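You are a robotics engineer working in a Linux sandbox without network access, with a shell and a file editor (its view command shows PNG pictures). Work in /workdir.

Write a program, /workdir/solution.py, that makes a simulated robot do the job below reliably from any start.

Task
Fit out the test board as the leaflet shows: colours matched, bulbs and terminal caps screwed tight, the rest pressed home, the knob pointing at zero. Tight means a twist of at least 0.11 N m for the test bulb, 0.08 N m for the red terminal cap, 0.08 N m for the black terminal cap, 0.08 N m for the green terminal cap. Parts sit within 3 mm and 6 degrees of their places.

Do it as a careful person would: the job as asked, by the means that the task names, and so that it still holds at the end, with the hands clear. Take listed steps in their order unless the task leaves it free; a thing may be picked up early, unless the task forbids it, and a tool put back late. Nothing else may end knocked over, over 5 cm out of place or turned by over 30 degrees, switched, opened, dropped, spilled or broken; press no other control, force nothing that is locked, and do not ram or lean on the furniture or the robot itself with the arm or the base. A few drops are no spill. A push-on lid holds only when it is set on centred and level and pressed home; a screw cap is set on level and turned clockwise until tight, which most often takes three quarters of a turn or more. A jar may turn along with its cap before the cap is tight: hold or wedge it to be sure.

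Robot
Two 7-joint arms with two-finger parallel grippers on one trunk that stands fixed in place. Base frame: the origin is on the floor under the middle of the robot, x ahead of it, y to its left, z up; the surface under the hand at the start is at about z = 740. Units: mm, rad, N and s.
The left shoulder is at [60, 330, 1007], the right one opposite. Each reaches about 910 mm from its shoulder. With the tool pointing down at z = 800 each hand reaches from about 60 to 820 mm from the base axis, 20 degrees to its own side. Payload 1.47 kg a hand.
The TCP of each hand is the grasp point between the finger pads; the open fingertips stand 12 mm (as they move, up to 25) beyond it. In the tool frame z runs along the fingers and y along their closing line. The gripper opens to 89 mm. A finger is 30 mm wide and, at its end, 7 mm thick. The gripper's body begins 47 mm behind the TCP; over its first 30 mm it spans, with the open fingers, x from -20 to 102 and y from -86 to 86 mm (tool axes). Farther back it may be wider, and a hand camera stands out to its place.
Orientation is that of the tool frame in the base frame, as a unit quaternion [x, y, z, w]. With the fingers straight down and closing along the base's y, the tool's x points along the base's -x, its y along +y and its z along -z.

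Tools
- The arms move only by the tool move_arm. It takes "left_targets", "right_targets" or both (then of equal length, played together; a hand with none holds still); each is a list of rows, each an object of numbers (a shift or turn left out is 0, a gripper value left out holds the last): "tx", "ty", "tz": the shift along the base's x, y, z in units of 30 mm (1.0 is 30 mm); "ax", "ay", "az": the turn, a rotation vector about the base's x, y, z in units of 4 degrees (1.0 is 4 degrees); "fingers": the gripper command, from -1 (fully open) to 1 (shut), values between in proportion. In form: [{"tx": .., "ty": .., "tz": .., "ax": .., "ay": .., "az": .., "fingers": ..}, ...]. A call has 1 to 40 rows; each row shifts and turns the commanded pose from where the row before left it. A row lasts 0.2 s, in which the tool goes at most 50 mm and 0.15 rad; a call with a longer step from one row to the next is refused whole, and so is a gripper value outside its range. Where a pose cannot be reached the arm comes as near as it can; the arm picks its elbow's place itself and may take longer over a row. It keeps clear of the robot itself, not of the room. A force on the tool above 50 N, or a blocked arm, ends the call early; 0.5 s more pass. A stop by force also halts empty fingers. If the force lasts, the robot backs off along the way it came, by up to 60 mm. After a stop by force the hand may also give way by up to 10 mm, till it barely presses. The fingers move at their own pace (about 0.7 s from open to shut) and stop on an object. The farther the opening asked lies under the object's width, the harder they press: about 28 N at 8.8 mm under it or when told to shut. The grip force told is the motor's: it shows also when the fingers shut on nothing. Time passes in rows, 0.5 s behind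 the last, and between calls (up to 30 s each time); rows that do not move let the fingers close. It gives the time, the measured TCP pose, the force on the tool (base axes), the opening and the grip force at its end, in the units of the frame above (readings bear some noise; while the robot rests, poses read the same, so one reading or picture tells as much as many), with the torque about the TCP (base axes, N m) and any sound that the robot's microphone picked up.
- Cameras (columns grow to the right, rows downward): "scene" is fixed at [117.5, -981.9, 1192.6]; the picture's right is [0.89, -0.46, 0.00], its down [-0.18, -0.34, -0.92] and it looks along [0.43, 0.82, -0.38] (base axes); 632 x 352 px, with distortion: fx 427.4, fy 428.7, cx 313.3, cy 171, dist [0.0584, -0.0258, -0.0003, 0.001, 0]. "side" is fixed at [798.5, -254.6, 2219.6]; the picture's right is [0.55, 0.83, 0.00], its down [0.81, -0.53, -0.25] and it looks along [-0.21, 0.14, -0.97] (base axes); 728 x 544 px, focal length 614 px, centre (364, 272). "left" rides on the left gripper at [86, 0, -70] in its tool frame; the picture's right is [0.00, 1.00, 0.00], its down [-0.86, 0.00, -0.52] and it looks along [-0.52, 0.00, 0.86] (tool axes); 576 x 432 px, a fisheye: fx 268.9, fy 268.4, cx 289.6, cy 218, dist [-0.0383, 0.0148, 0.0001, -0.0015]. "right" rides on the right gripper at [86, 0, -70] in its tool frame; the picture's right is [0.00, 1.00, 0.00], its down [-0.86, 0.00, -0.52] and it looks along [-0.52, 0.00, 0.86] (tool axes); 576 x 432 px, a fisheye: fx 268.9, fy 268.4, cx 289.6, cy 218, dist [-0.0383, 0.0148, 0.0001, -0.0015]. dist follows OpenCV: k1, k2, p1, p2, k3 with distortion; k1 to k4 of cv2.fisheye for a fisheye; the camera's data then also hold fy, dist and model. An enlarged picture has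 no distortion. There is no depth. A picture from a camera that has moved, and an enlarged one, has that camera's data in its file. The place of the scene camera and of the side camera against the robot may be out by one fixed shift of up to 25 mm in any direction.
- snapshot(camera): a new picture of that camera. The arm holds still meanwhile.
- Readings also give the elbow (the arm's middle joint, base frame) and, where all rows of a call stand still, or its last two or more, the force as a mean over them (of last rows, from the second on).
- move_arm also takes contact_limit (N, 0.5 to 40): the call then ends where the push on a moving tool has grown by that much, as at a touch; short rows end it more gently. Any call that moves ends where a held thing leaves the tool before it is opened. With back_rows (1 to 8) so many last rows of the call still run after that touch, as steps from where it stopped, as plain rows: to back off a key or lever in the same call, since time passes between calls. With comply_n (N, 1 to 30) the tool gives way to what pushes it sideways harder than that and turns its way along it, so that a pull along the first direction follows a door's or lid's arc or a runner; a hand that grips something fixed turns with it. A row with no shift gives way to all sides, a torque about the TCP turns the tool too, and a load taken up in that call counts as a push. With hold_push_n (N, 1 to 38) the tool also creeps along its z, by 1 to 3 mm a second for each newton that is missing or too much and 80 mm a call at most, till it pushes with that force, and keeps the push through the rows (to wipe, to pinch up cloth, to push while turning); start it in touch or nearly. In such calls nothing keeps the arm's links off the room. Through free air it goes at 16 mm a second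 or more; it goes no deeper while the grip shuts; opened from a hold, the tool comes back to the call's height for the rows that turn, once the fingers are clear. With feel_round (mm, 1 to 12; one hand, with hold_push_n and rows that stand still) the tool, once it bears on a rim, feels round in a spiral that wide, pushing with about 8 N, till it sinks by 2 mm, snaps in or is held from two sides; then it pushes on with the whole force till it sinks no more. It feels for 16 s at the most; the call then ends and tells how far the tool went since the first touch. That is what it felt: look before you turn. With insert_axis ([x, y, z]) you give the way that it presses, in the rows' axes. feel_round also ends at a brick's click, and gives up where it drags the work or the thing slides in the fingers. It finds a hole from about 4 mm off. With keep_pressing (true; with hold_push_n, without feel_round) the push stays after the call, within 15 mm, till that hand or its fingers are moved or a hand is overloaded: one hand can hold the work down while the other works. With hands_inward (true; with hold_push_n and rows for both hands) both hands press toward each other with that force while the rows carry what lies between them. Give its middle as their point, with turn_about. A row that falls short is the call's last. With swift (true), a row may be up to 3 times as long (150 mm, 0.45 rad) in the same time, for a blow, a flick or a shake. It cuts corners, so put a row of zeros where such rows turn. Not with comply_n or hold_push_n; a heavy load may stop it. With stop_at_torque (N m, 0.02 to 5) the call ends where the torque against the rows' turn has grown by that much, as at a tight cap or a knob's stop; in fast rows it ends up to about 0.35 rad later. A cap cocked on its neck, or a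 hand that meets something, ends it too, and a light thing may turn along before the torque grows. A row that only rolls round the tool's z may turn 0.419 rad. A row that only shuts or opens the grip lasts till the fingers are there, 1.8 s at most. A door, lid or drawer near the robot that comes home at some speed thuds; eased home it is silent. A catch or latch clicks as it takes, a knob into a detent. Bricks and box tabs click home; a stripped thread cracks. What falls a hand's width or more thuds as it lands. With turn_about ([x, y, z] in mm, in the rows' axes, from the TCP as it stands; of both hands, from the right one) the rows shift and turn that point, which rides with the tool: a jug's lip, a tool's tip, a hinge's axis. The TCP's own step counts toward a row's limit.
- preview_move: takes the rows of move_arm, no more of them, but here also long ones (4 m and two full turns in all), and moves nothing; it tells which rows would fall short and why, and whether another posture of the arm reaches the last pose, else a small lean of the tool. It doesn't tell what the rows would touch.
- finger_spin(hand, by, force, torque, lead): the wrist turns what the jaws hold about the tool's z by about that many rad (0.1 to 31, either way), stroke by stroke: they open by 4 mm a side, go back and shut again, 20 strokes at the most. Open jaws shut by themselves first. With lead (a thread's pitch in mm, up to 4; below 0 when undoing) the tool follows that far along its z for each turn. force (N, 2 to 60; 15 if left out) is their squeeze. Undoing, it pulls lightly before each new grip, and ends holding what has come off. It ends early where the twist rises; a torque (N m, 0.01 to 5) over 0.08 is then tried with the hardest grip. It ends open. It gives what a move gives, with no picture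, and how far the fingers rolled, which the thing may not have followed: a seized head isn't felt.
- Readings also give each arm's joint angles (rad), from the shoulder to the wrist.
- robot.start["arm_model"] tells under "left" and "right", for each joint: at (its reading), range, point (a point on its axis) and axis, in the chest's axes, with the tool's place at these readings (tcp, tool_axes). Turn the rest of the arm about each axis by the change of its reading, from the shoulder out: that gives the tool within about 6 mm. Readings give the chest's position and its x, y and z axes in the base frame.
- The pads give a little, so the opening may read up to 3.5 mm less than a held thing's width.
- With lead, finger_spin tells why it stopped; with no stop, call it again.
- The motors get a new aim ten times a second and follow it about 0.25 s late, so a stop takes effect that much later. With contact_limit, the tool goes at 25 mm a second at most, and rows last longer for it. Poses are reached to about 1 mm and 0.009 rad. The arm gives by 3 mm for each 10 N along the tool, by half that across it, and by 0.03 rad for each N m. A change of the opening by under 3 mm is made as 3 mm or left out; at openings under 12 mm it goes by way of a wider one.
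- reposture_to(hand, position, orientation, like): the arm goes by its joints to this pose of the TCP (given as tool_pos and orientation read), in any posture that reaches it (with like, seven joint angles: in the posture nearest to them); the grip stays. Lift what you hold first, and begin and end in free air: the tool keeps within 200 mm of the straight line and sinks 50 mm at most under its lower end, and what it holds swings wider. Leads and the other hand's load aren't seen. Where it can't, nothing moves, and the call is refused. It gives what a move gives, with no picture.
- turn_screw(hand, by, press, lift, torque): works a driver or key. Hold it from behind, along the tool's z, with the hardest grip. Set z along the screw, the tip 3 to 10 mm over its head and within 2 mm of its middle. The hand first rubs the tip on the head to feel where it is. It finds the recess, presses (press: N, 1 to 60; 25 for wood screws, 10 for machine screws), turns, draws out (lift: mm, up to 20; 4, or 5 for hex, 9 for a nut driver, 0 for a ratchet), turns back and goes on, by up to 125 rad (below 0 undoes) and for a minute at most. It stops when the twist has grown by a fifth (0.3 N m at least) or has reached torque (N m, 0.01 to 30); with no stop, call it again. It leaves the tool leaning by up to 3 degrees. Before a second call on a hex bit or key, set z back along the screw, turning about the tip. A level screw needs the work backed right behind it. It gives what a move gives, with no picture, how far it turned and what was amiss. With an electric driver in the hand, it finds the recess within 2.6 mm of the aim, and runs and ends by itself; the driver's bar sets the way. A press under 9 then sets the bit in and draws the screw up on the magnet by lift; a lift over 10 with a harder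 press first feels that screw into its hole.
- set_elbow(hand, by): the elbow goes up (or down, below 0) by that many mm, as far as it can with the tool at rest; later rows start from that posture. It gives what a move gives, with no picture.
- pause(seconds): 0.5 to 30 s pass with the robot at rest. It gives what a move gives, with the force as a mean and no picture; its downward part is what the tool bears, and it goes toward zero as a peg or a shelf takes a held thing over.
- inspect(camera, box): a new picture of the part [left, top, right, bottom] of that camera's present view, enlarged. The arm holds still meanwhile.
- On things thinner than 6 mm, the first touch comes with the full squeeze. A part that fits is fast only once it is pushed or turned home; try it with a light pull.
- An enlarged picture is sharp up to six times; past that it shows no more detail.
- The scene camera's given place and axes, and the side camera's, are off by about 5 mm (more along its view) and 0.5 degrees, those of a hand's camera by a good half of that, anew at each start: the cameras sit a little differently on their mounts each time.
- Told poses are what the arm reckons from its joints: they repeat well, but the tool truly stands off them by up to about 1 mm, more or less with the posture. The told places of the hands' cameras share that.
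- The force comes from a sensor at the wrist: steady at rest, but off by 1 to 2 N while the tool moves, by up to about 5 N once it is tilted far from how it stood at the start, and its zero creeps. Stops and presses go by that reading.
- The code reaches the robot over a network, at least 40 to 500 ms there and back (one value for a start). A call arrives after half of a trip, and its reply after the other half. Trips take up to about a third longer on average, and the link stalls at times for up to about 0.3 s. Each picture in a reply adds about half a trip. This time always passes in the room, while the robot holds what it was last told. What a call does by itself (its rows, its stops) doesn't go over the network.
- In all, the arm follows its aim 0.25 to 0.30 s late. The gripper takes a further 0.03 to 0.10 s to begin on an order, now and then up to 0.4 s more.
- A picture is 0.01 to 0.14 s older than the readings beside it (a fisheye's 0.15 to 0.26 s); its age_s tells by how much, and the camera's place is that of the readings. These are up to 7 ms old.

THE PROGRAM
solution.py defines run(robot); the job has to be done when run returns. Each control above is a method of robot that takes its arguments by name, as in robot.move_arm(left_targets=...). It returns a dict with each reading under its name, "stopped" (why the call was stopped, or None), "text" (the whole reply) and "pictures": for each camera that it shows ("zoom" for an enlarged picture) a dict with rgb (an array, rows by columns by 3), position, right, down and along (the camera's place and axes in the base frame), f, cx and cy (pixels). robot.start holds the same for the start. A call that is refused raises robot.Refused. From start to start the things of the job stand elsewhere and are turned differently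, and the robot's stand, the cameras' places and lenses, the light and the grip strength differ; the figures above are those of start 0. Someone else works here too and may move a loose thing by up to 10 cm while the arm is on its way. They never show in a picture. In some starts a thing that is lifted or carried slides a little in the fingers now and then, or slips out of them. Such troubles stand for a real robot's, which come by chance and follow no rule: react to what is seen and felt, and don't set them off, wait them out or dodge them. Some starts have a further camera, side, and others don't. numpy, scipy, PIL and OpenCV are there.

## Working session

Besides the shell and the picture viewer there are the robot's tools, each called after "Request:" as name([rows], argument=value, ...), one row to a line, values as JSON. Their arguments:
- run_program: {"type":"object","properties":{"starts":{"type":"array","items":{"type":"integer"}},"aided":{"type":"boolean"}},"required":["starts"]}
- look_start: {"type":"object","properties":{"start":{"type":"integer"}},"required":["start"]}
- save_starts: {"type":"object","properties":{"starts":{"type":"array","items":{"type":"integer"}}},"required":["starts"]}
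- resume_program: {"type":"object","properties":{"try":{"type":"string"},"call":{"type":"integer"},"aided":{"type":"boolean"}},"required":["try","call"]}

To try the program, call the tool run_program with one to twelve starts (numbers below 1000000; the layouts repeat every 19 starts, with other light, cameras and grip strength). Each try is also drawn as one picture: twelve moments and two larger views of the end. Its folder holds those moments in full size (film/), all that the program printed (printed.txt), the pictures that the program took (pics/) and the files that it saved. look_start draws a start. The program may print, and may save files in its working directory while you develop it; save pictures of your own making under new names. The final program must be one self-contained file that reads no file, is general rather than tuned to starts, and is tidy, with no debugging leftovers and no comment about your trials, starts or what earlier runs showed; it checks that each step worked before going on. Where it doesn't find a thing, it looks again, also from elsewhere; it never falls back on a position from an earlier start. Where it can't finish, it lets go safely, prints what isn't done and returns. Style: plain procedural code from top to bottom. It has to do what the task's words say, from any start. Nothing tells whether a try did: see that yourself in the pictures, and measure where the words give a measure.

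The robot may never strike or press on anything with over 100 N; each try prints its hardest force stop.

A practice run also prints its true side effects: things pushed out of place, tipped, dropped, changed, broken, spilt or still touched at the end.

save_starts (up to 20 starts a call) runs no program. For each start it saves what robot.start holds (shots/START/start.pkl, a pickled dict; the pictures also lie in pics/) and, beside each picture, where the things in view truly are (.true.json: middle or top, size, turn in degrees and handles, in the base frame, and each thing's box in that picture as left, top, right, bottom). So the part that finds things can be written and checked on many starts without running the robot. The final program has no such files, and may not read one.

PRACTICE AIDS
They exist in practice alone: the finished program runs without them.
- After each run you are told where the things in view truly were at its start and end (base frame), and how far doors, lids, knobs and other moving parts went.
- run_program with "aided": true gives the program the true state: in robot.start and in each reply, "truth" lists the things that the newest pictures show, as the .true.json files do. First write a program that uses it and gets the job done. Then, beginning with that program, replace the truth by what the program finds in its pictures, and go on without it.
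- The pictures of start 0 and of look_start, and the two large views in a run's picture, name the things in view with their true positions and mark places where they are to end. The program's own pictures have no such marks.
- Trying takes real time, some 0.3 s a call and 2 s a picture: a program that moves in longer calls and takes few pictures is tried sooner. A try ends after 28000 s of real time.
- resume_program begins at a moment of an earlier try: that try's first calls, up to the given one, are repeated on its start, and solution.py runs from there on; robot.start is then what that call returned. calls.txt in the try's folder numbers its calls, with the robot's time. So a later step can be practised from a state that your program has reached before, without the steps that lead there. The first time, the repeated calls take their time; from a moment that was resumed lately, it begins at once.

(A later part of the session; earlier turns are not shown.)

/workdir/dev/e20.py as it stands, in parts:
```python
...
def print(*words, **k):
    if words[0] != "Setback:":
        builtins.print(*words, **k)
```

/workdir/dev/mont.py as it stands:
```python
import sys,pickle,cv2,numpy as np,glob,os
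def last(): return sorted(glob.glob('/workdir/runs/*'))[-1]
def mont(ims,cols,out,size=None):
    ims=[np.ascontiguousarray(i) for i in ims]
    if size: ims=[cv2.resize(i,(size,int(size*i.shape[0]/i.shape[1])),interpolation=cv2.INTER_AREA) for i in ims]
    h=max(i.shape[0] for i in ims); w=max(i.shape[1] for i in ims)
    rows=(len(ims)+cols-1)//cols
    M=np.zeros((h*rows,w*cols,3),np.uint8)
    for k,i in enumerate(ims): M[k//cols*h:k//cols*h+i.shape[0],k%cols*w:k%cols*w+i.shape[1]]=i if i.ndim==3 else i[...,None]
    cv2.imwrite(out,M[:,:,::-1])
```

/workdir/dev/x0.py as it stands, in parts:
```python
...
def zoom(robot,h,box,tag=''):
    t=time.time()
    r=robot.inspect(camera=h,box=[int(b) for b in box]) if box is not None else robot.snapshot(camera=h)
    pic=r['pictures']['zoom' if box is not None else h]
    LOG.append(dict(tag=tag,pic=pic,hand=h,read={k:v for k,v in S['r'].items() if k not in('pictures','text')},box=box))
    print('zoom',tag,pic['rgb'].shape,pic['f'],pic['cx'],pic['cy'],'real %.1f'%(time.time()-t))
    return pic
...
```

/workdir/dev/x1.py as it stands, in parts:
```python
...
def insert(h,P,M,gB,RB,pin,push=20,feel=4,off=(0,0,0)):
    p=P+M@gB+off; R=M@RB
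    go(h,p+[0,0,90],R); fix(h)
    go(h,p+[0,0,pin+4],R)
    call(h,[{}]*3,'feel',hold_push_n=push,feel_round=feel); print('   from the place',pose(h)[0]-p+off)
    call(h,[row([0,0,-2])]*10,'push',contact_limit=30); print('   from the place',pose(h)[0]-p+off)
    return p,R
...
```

View /workdir/pics/a.png

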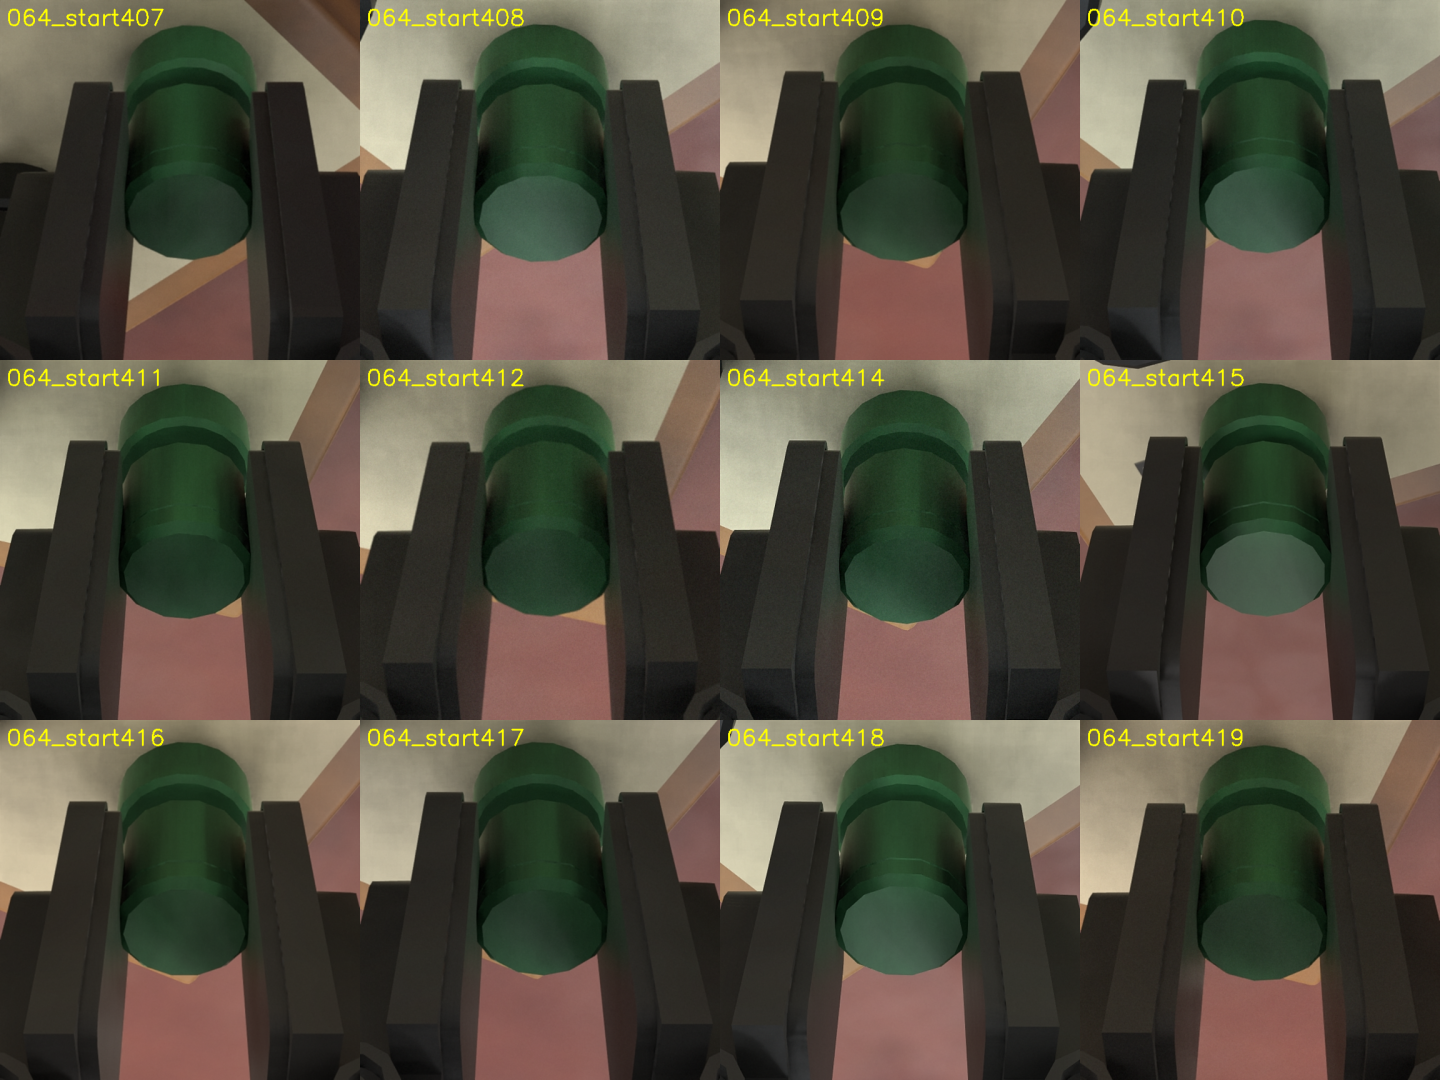

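View /workdir/pics/b.png

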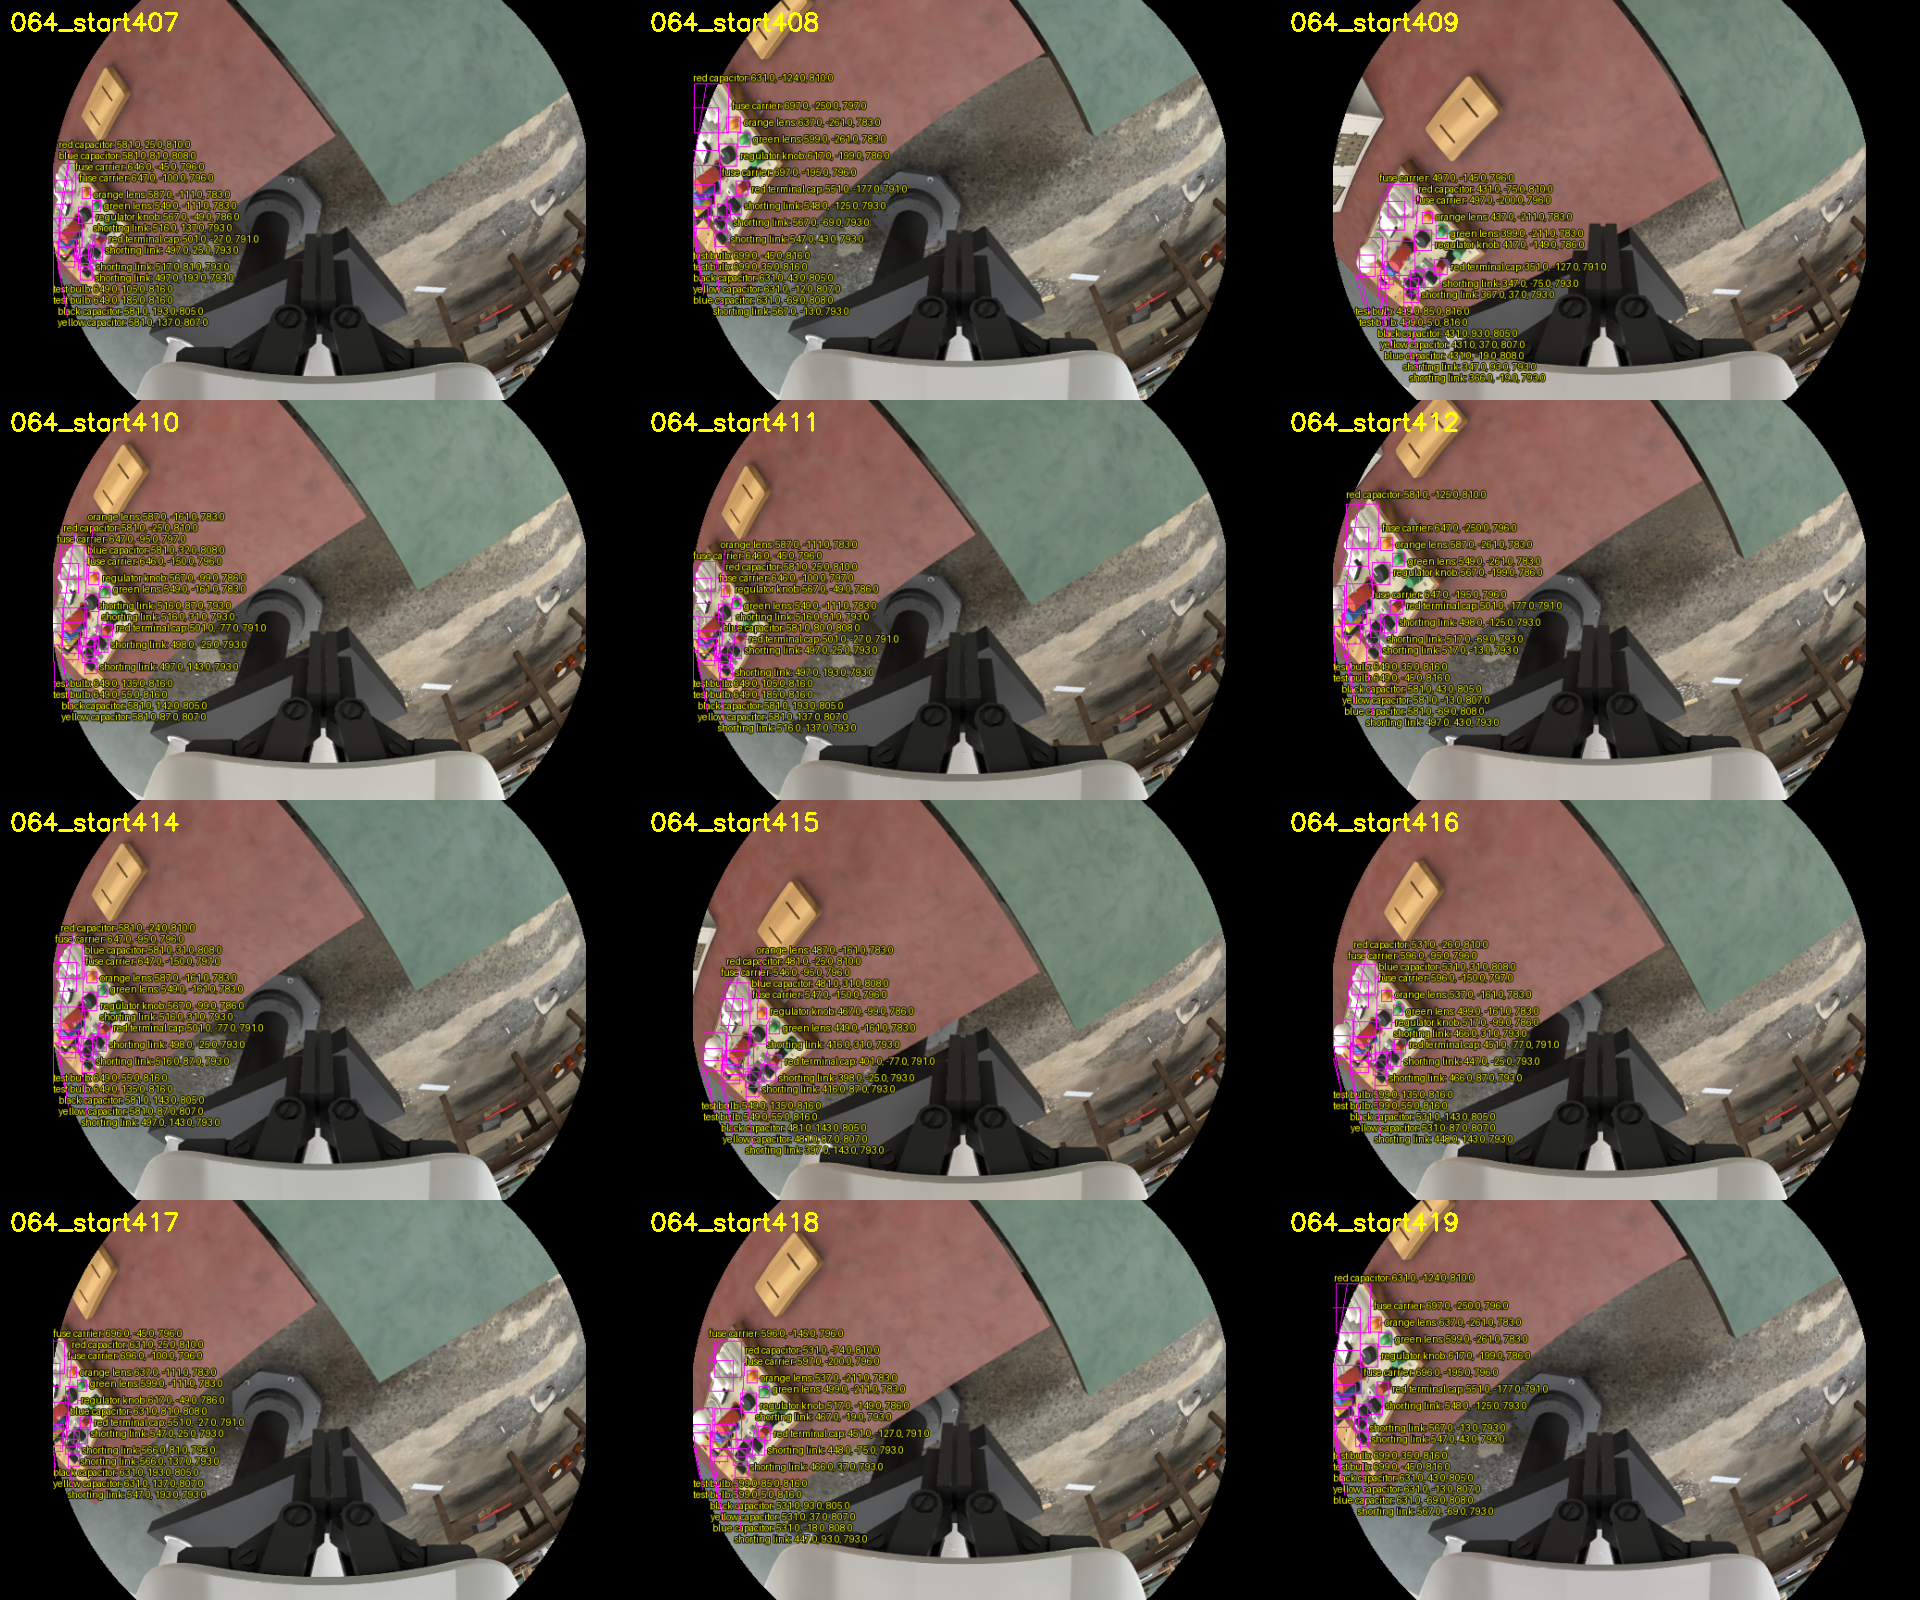

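```bash
cd /workdir && cat > dev/blk.py <<'EOF'
import cv2,numpy as np,sys,glob,os
sys.path.insert(0,'/workdir/dev')
from mont import mont
ims=[]
for d in sorted(glob.glob(f'/workdir/runs/{sys.argv[1]}_*')):
    calls=[l.split() for l in open(d+'/calls.txt') if l[0].isdigit()]
    last=None;groups=[];n=0
    for c in calls:
        if c[3] in('inspect','snapshot'): last=int(c[0])
        if c[3]=='finger_spin' and (not groups or groups[-1]!=last): groups.append(last)
    print(d,groups, len(glob.glob(d+'/pics/*.png')))
EOF
python3 dev/blk.py 064; cat dev/pc.py; ls runs/064_start407/pics | sort -n | tail -8; ls runs/064_start407/film
```

```text
/workdir/runs/064_start407 [207, 275, 785, 809, 837] 156
/workdir/runs/064_start408 [290, 330, 887, 908, 931] 188
/workdir/runs/064_start409 [178, 232, 786, 843, 865] 167
/workdir/runs/064_start410 [223, 280, 803, 828, 853] 157
/workdir/runs/064_start411 [229, 282, 812, 836, 860] 166
/workdir/runs/064_start412 [190, 230, 746, 769, 793] 148
/workdir/runs/064_start414 [214, 267, 738, 762, 788] 148
/workdir/runs/064_start415 [178, 236, 713, 740, 765] 142
/workdir/runs/064_start416 [213, 268, 783, 810, 835] 158
/workdir/runs/064_start417 [220, 247, 820, 844, 868] 164
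/workdir/runs/064_start418 [202, 260, 750, 776, 800] 149
/workdir/runs/064_start419 [228, 284, 830, 852, 876] 170
"""pictures by call number: pc.py RUN SIZE COLS FIRST LAST"""
import cv2,numpy as np,sys,glob,os
sys.path.insert(0,'/workdir/dev')
from mont import mont
run,size,cols,a,b=sys.argv[1],*map(int,sys.argv[2:6])
files=sorted(glob.glob(f'/workdir/runs/{run}/pics/*zoom.png'),key=lambda f:int(os.path.basename(f).split('_')[0]))
calls=[int(l.split()[0]) for l in open(f'/workdir/runs/{run}/calls.txt') if 'inspect' in l]
ims=[]
for f,c in zip(files,calls):
    if a<=c<=b:
        im=cv2.imread(f)[:,:,::-1].copy(); cv2.putText(im,f'{c} ({os.path.basename(f)[:-9]})',(10,30),0,0.9,(255,255,0),2); ims.append(im)
mont(ims,cols,'/workdir/pics/a.png',size); print(len(ims))
872_zoom.json
872_zoom.png
886_zoom.json
886_zoom.png
891_zoom.json
891_zoom.png
901_zoom.json
901_zoom.png
00_0s.png
01_42s.png
02_93s.png
03_166s.png
04_233s.png
05_366s.png
06_565s.png
07_921s.png
08_1076s.png
09_1256s.png
10_1562s.png
11_1824s.png
```

```bash
cd /workdir && cat > dev/blk.py <<'EOF'
import cv2,numpy as np,sys,glob,os
sys.path.insert(0,'/workdir/dev')
from mont import mont
ims=[];ends=[]
for d in sorted(glob.glob(f'/workdir/runs/{sys.argv[1]}_*')):
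    calls=[l.split() for l in open(d+'/calls.txt') if l[0].isdigit()]
    files=sorted(glob.glob(d+'/pics/*zoom.png'),key=lambda f:int(os.path.basename(f).split('_')[0]))
    groups=[];n=-1
    for c in calls:
        if c[3]=='inspect': n+=1
        if c[3]=='finger_spin' and (not groups or groups[-1]!=n): groups.append(n)
    im=cv2.imread(files[groups[-2]])[:,:,::-1].copy()
    im=(255*(im/255.)**0.6).astype(np.uint8)
    cv2.putText(im,os.path.basename(d),(10,40),0,1.2,(255,255,0),2)
    ims.append(im)
    e=cv2.imread(sorted(glob.glob(d+'/film/*.png'))[-1])[:,:,::-1].copy()
    cv2.putText(e,os.path.basename(d),(10,30),0,0.8,(255,255,0),2)
    ends.append(e)
print(ends[0].shape)
mont(ims,4,'/workdir/pics/c.png',360)
mont(ends,3,'/workdir/pics/d.png')
EOF
python3 dev/blk.py 064; grep -n "def screw" -A48 solution.py
```

```text
(400, 640, 3)
2273:def screw_tight(hand, kind, seat):
2274-    """Screws a part down, and off again if it seems cocked. Gives whether it is tight, and its height."""
2275-    gap, pitch, rolled, tight = opening(hand), PITCH[kind.family], 0.0, False
2276-    for _ in range(6):
2277-        if not tight and rolled < 40:
2278-            text = call("finger_spin", hand=hand, by=22, force=15, torque=TWIST[kind.family], lead=pitch)["text"]
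2279-            rolled += sum(map(float, re.findall(r"fingers rolled: (-?[\d.]+)", text)))
2280-            tight = "rose to the torque" in text
2281-    fast = tight and rolled > LEAST_ROLL
2282-    if not fast:
2283-        call("finger_spin", hand=hand, by=-min(rolled + 4, 25), force=15, torque=0.3, lead=-pitch)
2284-        set_fingers(hand, gap)
2285-    return fast, touch_top(hand, kind, seat)
2286-
2287-
2288-def turn_to_zero(hand, seat):
2289-    """Turns the knob till its pointer is seen to stand at zero. Gives whether it does."""
2290-    for _ in range(8):
2291-        set_fingers(hand, 50)
2292-        error = twist(aim_pointer(seat, photo(hand, apply(seat, KNOB.middle), KNOB.radius + 12)), seat)[2]
2293-        if abs(error) < np.radians(3.5):
2294-            return True
2295-        place = downward(hand, apply(seat, (KNOB.hold + tip(32)) * Z))
2296-        approach(hand, place, -Z)
2297-        set_fingers(hand, 0)
2298-        follow(hand, between(tool(hand), tool(hand) @ turn(Z, -np.degrees(error)), 5), stop_at_torque=0.2)
2299-        set_fingers(hand, 50)
2300-        withdraw(hand, 50 * Z)
2301-    return False
2302-
2303-
2304-def set_in(hand):
2305-    """Brings a part held from the top to its seat and makes it fast there."""
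2306-    part = world.held[hand]
2307-    kind = part.kind
2308-    way = seating(kind, hand, part.grip[hand], part.width)
2309-    if way is None:
2310-        part.setbacks += 2
2311-        raise Setback("the " + kind.name + " cannot be set in as it is held")
2312-    seat = way[1]
2313-    rest(OTHER[hand])
2314-    travel(hand, shift(45 * Z) @ at_seat(hand, part.grip[hand], seat))
2315-    check_grip(hand, [hand])
2316-    room = finger_room(at_seat(hand, part.grip[hand], seat), part.width)
2317-    gap = part.width + 8 if room is None else room[1]
2318-    if not lead_in(hand, seat):
2319-        withdraw(hand, 45 * Z)
2320-        part.shown = False
2321-        raise Setback("the " + kind.name + " did not go in")
```

View /workdir/pics/c.png

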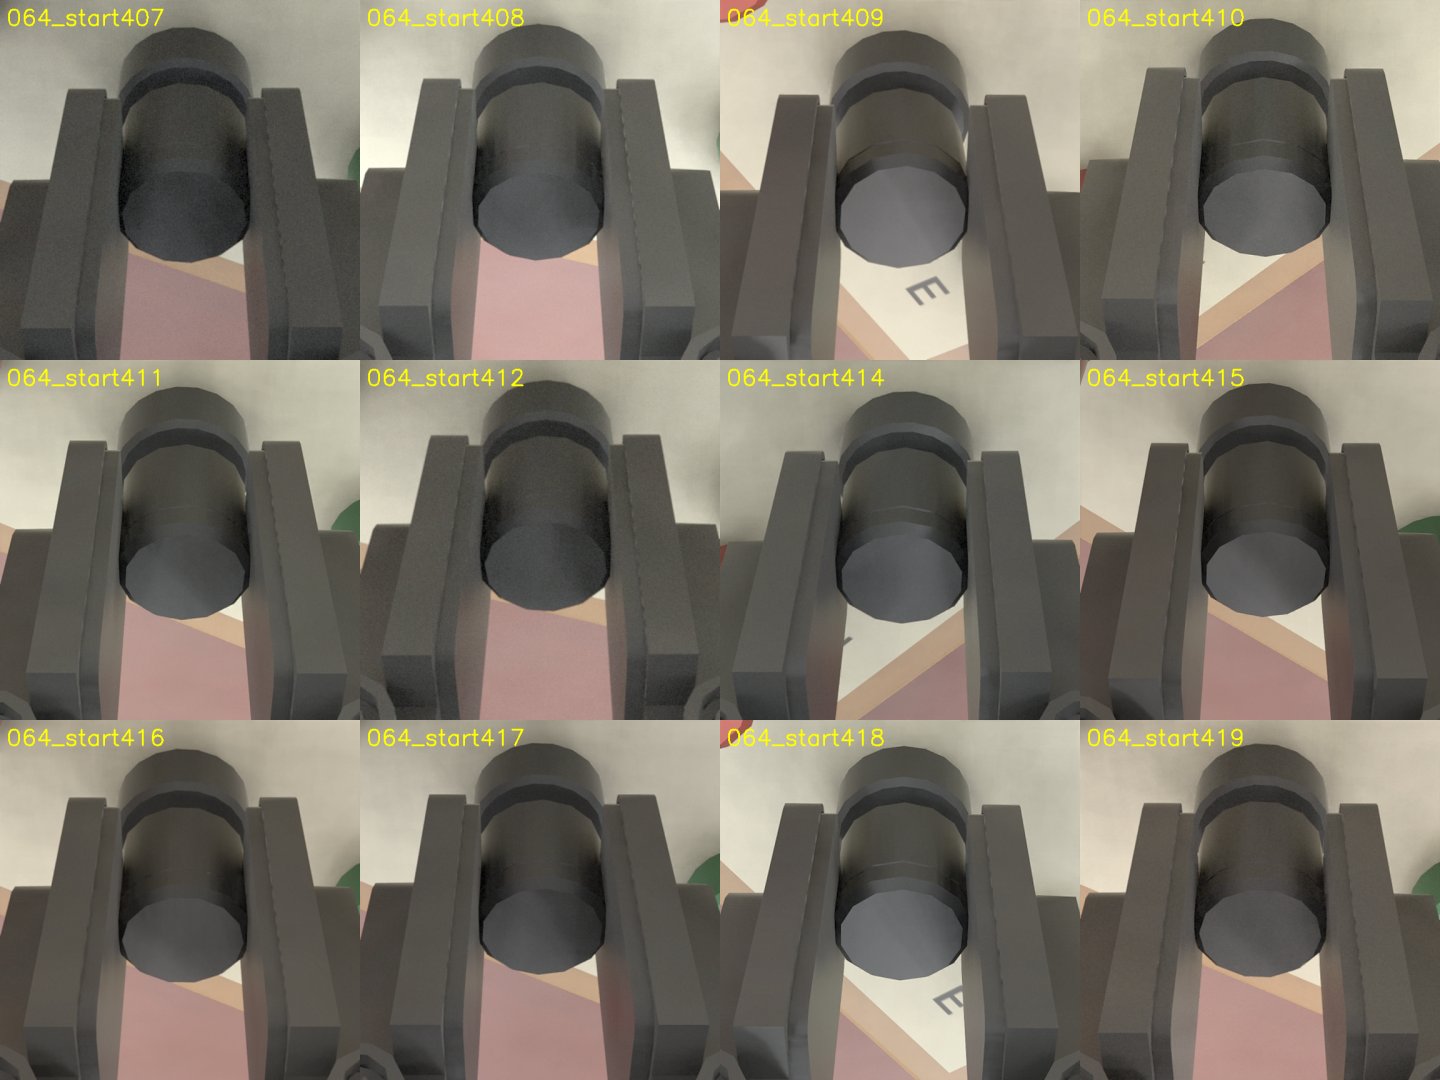

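View /workdir/pics/d.png

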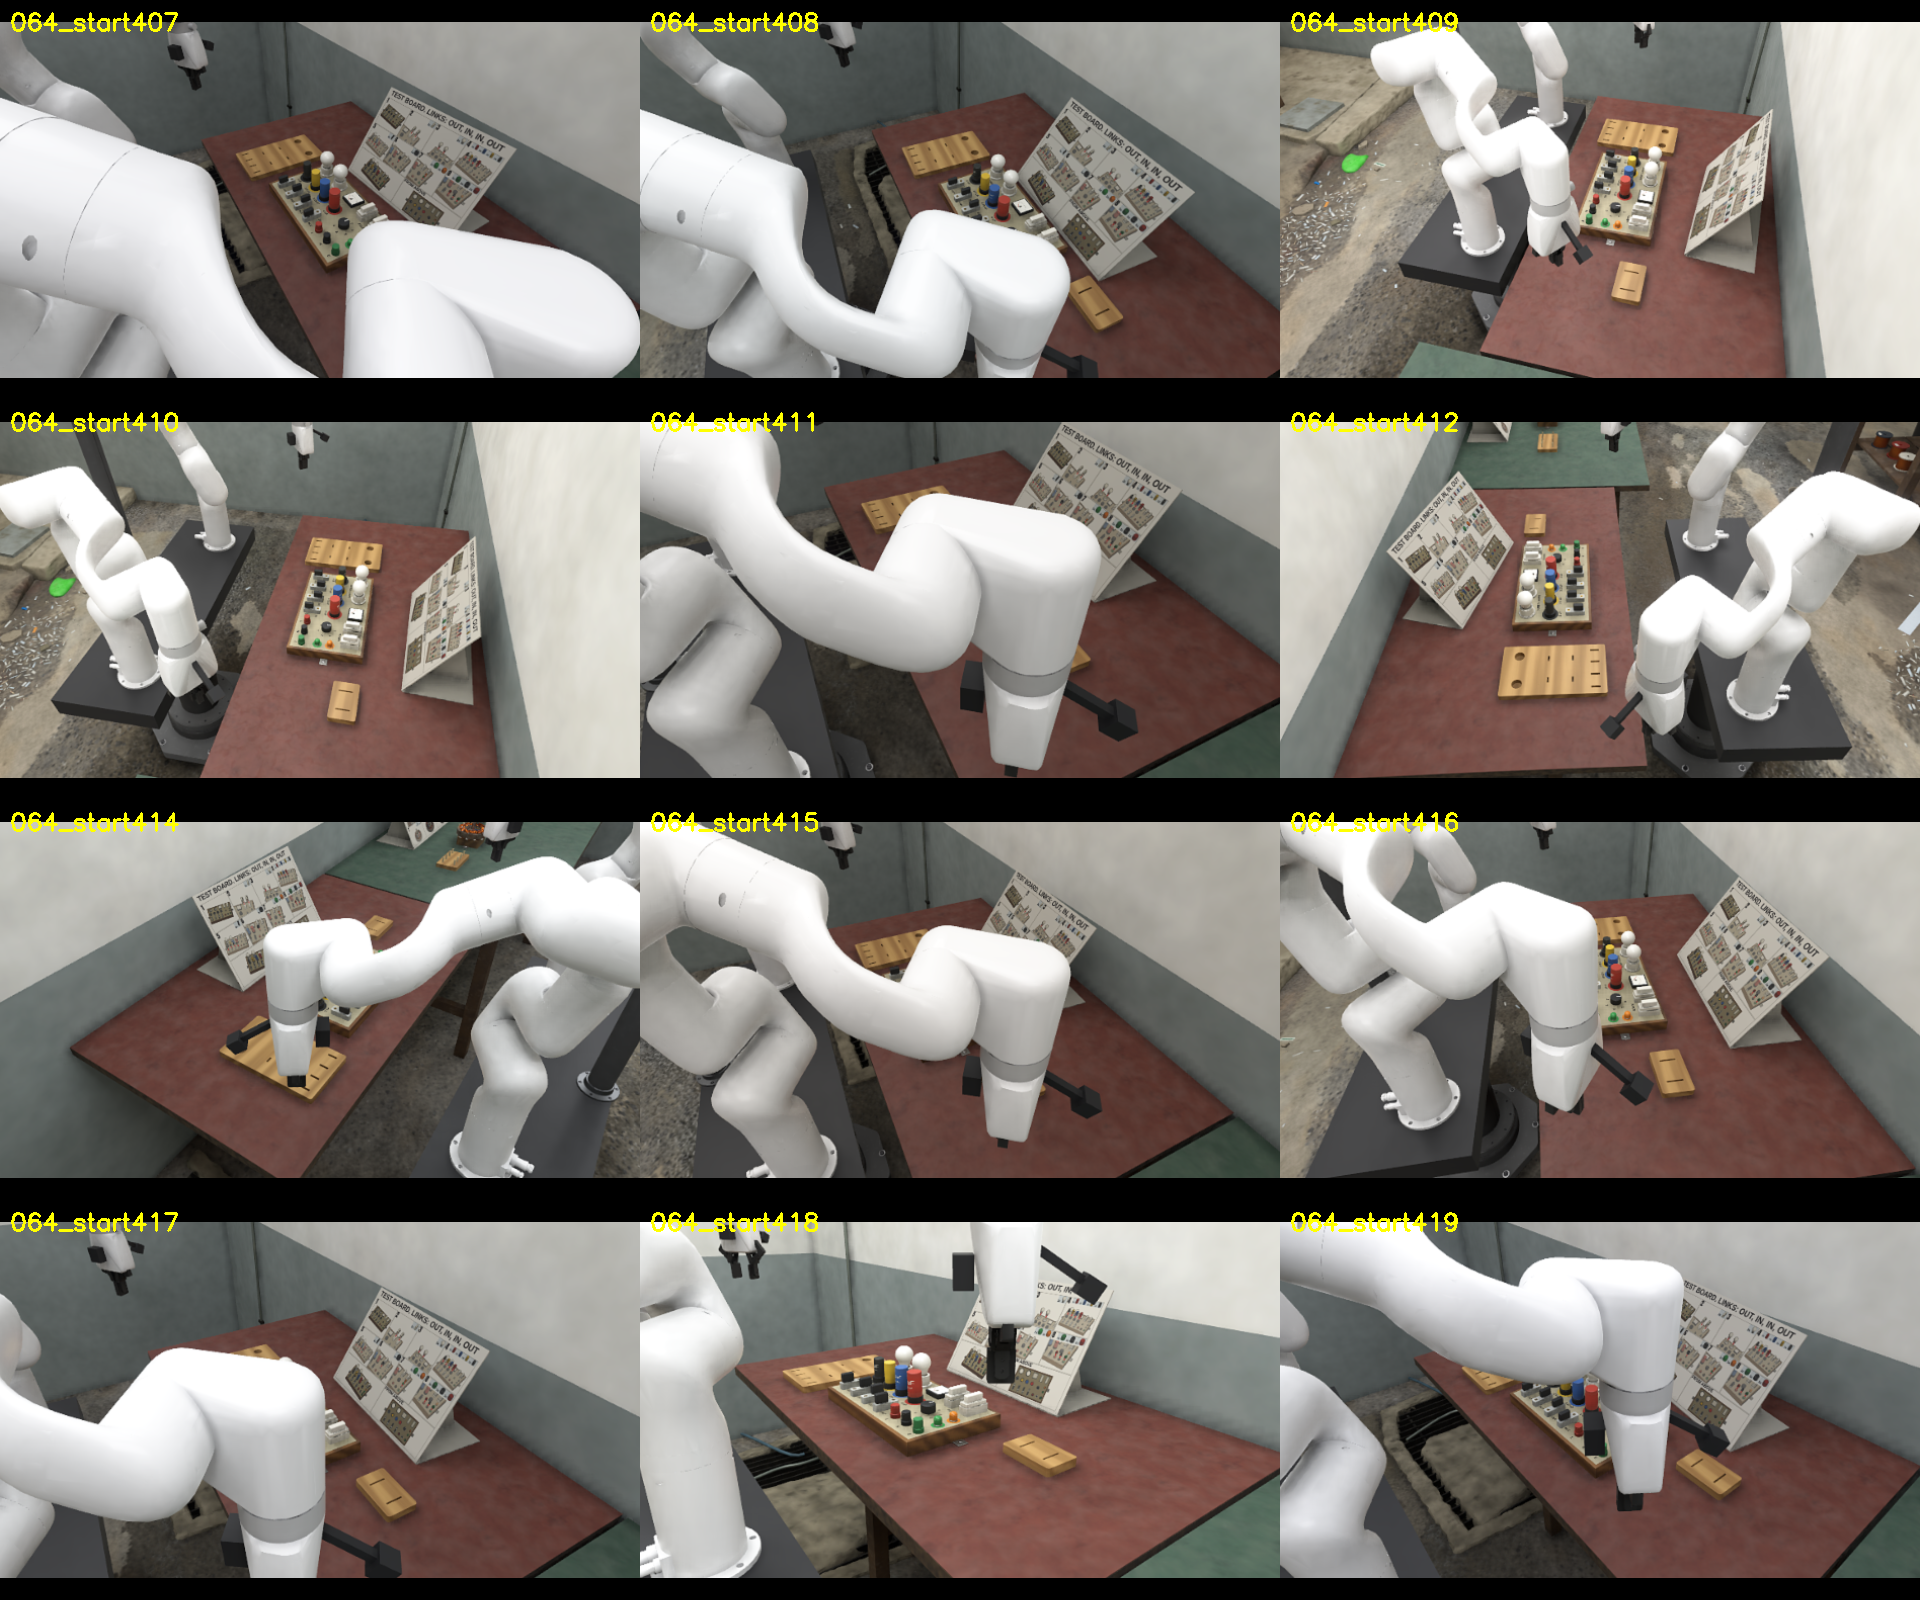

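```bash
cd /workdir && sed -n 1,60p solution.py && grep -nE '#' solution.py | cut -c1-170 && grep -nE 'print\(|open\(|imwrite|np\.save|pickle|truth|debug|trial|start ?[0-9]' solution.py; sed -n 2321,2452p solution.py
```

```text
"""Fits out the test board: fuses, bulbs, capacitors, links, knob, lenses, terminal caps.

The hand cameras survey the table and are trued up on the holes of the board. A part that stands
upright is taken from above. A part that lies is picked up by one hand and passed to the other,
which takes it along its axis. What is out of reach for that is first laid down somewhere better,
and what sticks in a rack is rocked loose while the other hand holds the rack down.
Lengths are in mm, poses are 4 x 4 matrices in the base frame.
"""
import re
from contextlib import suppress
from functools import lru_cache
from itertools import islice, product
from types import SimpleNamespace

import cv2
import numpy as np
from scipy.optimize import least_squares, linear_sum_assignment
from scipy.spatial import ConvexHull
from scipy.spatial.distance import cdist
from scipy.spatial.transform import Rotation

HANDS = ("left", "right")
OTHER = {"left": "right", "right": "left"}
SIDE = {"left": 1, "right": -1}
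X, Y, Z = np.eye(3)
OPEN = 89.0

world = SimpleNamespace()  # the robot, its last readings and all that is known of the table


class Setback(Exception):
    """A step did not work out; its part has to be looked for and tried again."""


# ---------------------------------------------------------------- poses

def unit(v):
    v = np.asarray(v, float)
    return v / np.maximum(np.linalg.norm(v, axis=-1, keepdims=True), 1e-9)


def heading(degrees):
    return np.array([np.cos(np.radians(degrees)), np.sin(np.radians(degrees)), 0.0])


def pose(rotation=np.eye(3), position=(0, 0, 0)):
    result = np.eye(4)
    result[:3, :3], result[:3, 3] = rotation, position
    return result


def shift(vector):
    return pose(position=vector)


def turn(axis, degrees):
    return pose(Rotation.from_rotvec(np.radians(degrees) * np.asarray(axis, float)).as_matrix())


def frame(x, z, position=(0, 0, 0)):
28:world = SimpleNamespace()  # the robot, its last readings and all that is known of the table
35:# ---------------------------------------------------------------- poses
89:# ---------------------------------------------------------------- the arms
173:# ---------------------------------------------------------------- shapes, made of convex solids
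259:# ---------------------------------------------------------------- the parts and the board
260:# A part's z runs up its axis from the face that meets its seat; its pins lie along its y.
314:# The board's frame lies in the middle of its face, x away from the robot.
316:BOARD_HALF = (114, 184)  # of its depth and of its width
318:OUT, IN = -77.5, -58.5  # the two places of a link
320:# The leaflet's steps in their order: the kind of part and its pose on the board.
332:# The radius and height of what has a part's colour at its seat.
335:# The board and what stands on it, each body with its colour.
349:# ---------------------------------------------------------------- keeping clear of things
354:ROOMY = 12  # clearance for travelling
417:# ---------------------------------------------------------------- moving
639:# ---------------------------------------------------------------- pictures
724:# ---------------------------------------------------------------- colours
726:# Bounds of log(red / green), log(green / blue) and log brightness.
807:# ---------------------------------------------------------------- the board and the cameras
883:# ---------------------------------------------------------------- the other fixtures
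967:# ---------------------------------------------------------------- fitting a part's edges to pictures
1065:        most = max(most, weight.sum())  # a pose gains nothing by hiding its edges
1147:# ---------------------------------------------------------------- finding the loose parts
1432:# ---------------------------------------------------------------- choosing grasps and places
1433:# A grasp's use is "axial" (from the top, ready to set the part in), "side" or "foot" (by the shank, across or along
1434:# it, ready to pass it on), "carry" (only to lay it elsewhere) or "rough" (the same, but askew, so that it is not
1435:# known how the part comes to sit). A grip is a part's pose in the tool frame.
1438:UPRIGHT_REACH = 705.0  # from the shoulder, with the fingers straight down
1439:SURE_DEPTH = 2.5  # a grasp must still hold if the fingers stop this much too early
1443:FINGER_ROOM = ((18, 4, 0), (12, 2, 3), (14, 0, 6), (7, 2, 9), (5, 0, 16))  # spare opening, margin, cost
1491:    centred = use == "side" or kind is LINK and abs(attitude[2, 1]) > 0.9  # a pad must bear on both pins or on none
1722:    for share in (0.3, 0.2, 0.1, 0):  # the nearer to the part, the less the rack can tip
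1738:    for size, way in product((0.8, 0.6), ways):  # the part turns aside where its corners meet something
1805:# ---------------------------------------------------------------- keeping track of the parts
1852:# ---------------------------------------------------------------- picking up and laying down
2085:    # A part that has swivelled in the fingers touches early, but gives way at a second touch.
2099:# ---------------------------------------------------------------- from hand to hand
2101:MEETING_SPOTS = box(range(350, 640, 40), range(-400, 401, 50), (110, 145, 180))  # heights over the table
2177:# ---------------------------------------------------------------- setting parts in
2181:LEAST_ROLL = 12.0  # rad; a thread that gets tight sooner is cocked
2182:HEIGHT_DOUBT = 4.0  # by which a height felt with an arm may be out
2183:PUSH = {"fuse": 24, "capacitor": 24, "link": 12, "knob": 8, "lens": 6, "bulb": 5, "cap": 5}  # with the part in the grip
2184:GIVE_UP, GIVE_OUT = 0.85, 0.27  # mm by which an arm gives for each newton that it bears
2221:            return  # stopped, and so eased already
2339:# ---------------------------------------------------------------- the job
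2413:        except (Setback, ValueError) as setback:  # the second comes of a picture that offers nothing to fit
799:def footprint(points):
900:            wood[footprint(racks[-1])] = -1
924:    on_table = footprint(world.table_top)
926:    room = on_table & ~footprint(apply(world.board, box((-121, 121), (-191, 191), (0,))))
942:        fixtures = np.maximum(fixtures, footprint(body) * body[:, 2].max())
1394:    open_table = footprint(world.table_top) & (world.fixtures < world.table + RACK_HEIGHT + 1)
1606:    bare = (world.heights[0] < world.table + 0.5) & footprint(world.table_top)
1734:    crest, on_table = points[points[:, 2] > points[:, 2].max() - 2].mean(0) + 0.5 * Z, footprint(world.table_top)
2414:            print("Setback:", setback)
2432:            print("Setback:", setback)
2442:        print("Nothing is done:", setback)
2452:    print("Not done: " + ", ".join(world.not_done) if world.not_done else "The board is fitted out.")
        raise Setback("the " + kind.name + " did not go in")
    on_axis = downward(hand, np.r_[(tool(hand) @ part.grip[hand])[:2, 3], tool(hand)[2, 3]])
    let_go(hand, gap, seat)
    if kind.family in PITCH:
        straight(hand, on_axis, 3)
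    fast, height = (screw_tight if kind.family in PITCH else press_home)(hand, kind, seat)
    withdraw(hand, 40 * Z)
    if height < -HEIGHT_DOUBT:
        lose(part, seat[:3, 3], "is not in its seat")
    part.done = fast and height < HEIGHT_DOUBT
    if not part.done:
        part.pose = shift(height * Z) @ seat
        part.setbacks += 1
        raise Setback("the " + kind.name + " is not fast in its seat")
    if kind is KNOB and not turn_to_zero(hand, seat):
        world.not_done.append("the knob's pointer")


# ---------------------------------------------------------------- the job

def holding_hand():
    return next((hand for hand in HANDS if world.held[hand] is not None), None)


def fetch(parts):
    """Picks up one of these like parts, or clears the way for that."""
    grasp = choose_grasp(parts)
    if grasp is None:
        lose(parts[0], middle(parts[0]), "cannot be reached")
    if in_a_rack(grasp.part):
        pull_out(grasp)
    elif grasp.use == "drag":
        drag(grasp)
    else:
        pick_up(grasp)


def advance(kind):
    """Takes the next step toward having a part of this kind in its seat. Gives whether it is there."""
    hand = holding_hand()
    if hand is not None:
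        part = world.held[hand]
        check_held(hand)
        unwanted = part.kind is not kind or part.use in ("carry", "rough") or part.setbacks > 2
        if unwanted and (part.use != "axial" or part.kind.small or part.setbacks > 4):
            put_down(hand)
            part.setbacks = 0
        elif unwanted or part.use != "axial":
            hand_over(hand)
        elif not part.shown and (part.kind.family == "capacitor" or part.setbacks > 0):
            present(hand)
        else:
            set_in(hand)
            return True
    elif world.to_look_at:
        look_round(world.to_look_at.pop())
    elif world.survey_due or not loose_parts(kind):
        survey_again()
    else:
        fetch(loose_parts(kind))
    return False


def make_safe():
    """Takes the next step toward laying down any capacitor that stands on its pins, where it may topple
    or work a rack out of place. Gives whether none stands."""
    standing = list(filter(on_its_pins, loose_parts()))
    if holding_hand() or world.to_look_at:
        return advance(None)
    if standing:
        world.survey_due = True
        fetch(standing[:1])
    return not standing


def bring_out():
    """Takes the next step toward having no part lie where others will wall it in. Gives whether none does."""
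    if holding_hand() or world.to_look_at or world.survey_due:
        return advance(None)
    part = next(filter(walled_in, loose_parts()), None)
    if part is not None:
        fetch([part])
    return part is None


def persist(step, *arguments):
    """Takes steps toward an aim until it is reached or too much has gone wrong. Gives whether it is reached."""
    setbacks, last_survey, world.failed_grasps = 0, world.surveys + 4, []
    for _ in range(80):
        try:
            if step(*arguments):
                return True
        except (Setback, ValueError) as setback:  # the second comes of a picture that offers nothing to fit
            print("Setback:", setback)
            setbacks += 1
            world.survey_due |= setbacks % 4 == 0
            if holding_hand():
                world.held[holding_hand()].setbacks += 1
        if setbacks > 14 or world.surveys >= last_survey:
            break
    return False


def hands_clear():
    """Lays down whatever is still held and takes both hands away from the table."""
    for hand in HANDS * 3:
        try:
            if world.held[hand] is not None:
                put_down(hand)
            rest(hand)
        except Setback as setback:
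            print("Setback:", setback)
            if world.held[hand] is not None:
                world.held[hand].setbacks = 9


def run(robot):
    begin(robot)
    try:
        take_stock(get_bearings())
    except (Setback, ValueError) as setback:
        print("Nothing is done:", setback)
        return
    world.survey_due = bool(missing_kinds())
    persist(make_safe)
    persist(bring_out)
    while world.steps:
        if not persist(advance, world.steps[0][0]):
            world.not_done.append(world.steps[0][0].name)
        world.steps.pop(0)
    hands_clear()
    print("Not done: " + ", ".join(world.not_done) if world.not_done else "The board is fitted out.")
```

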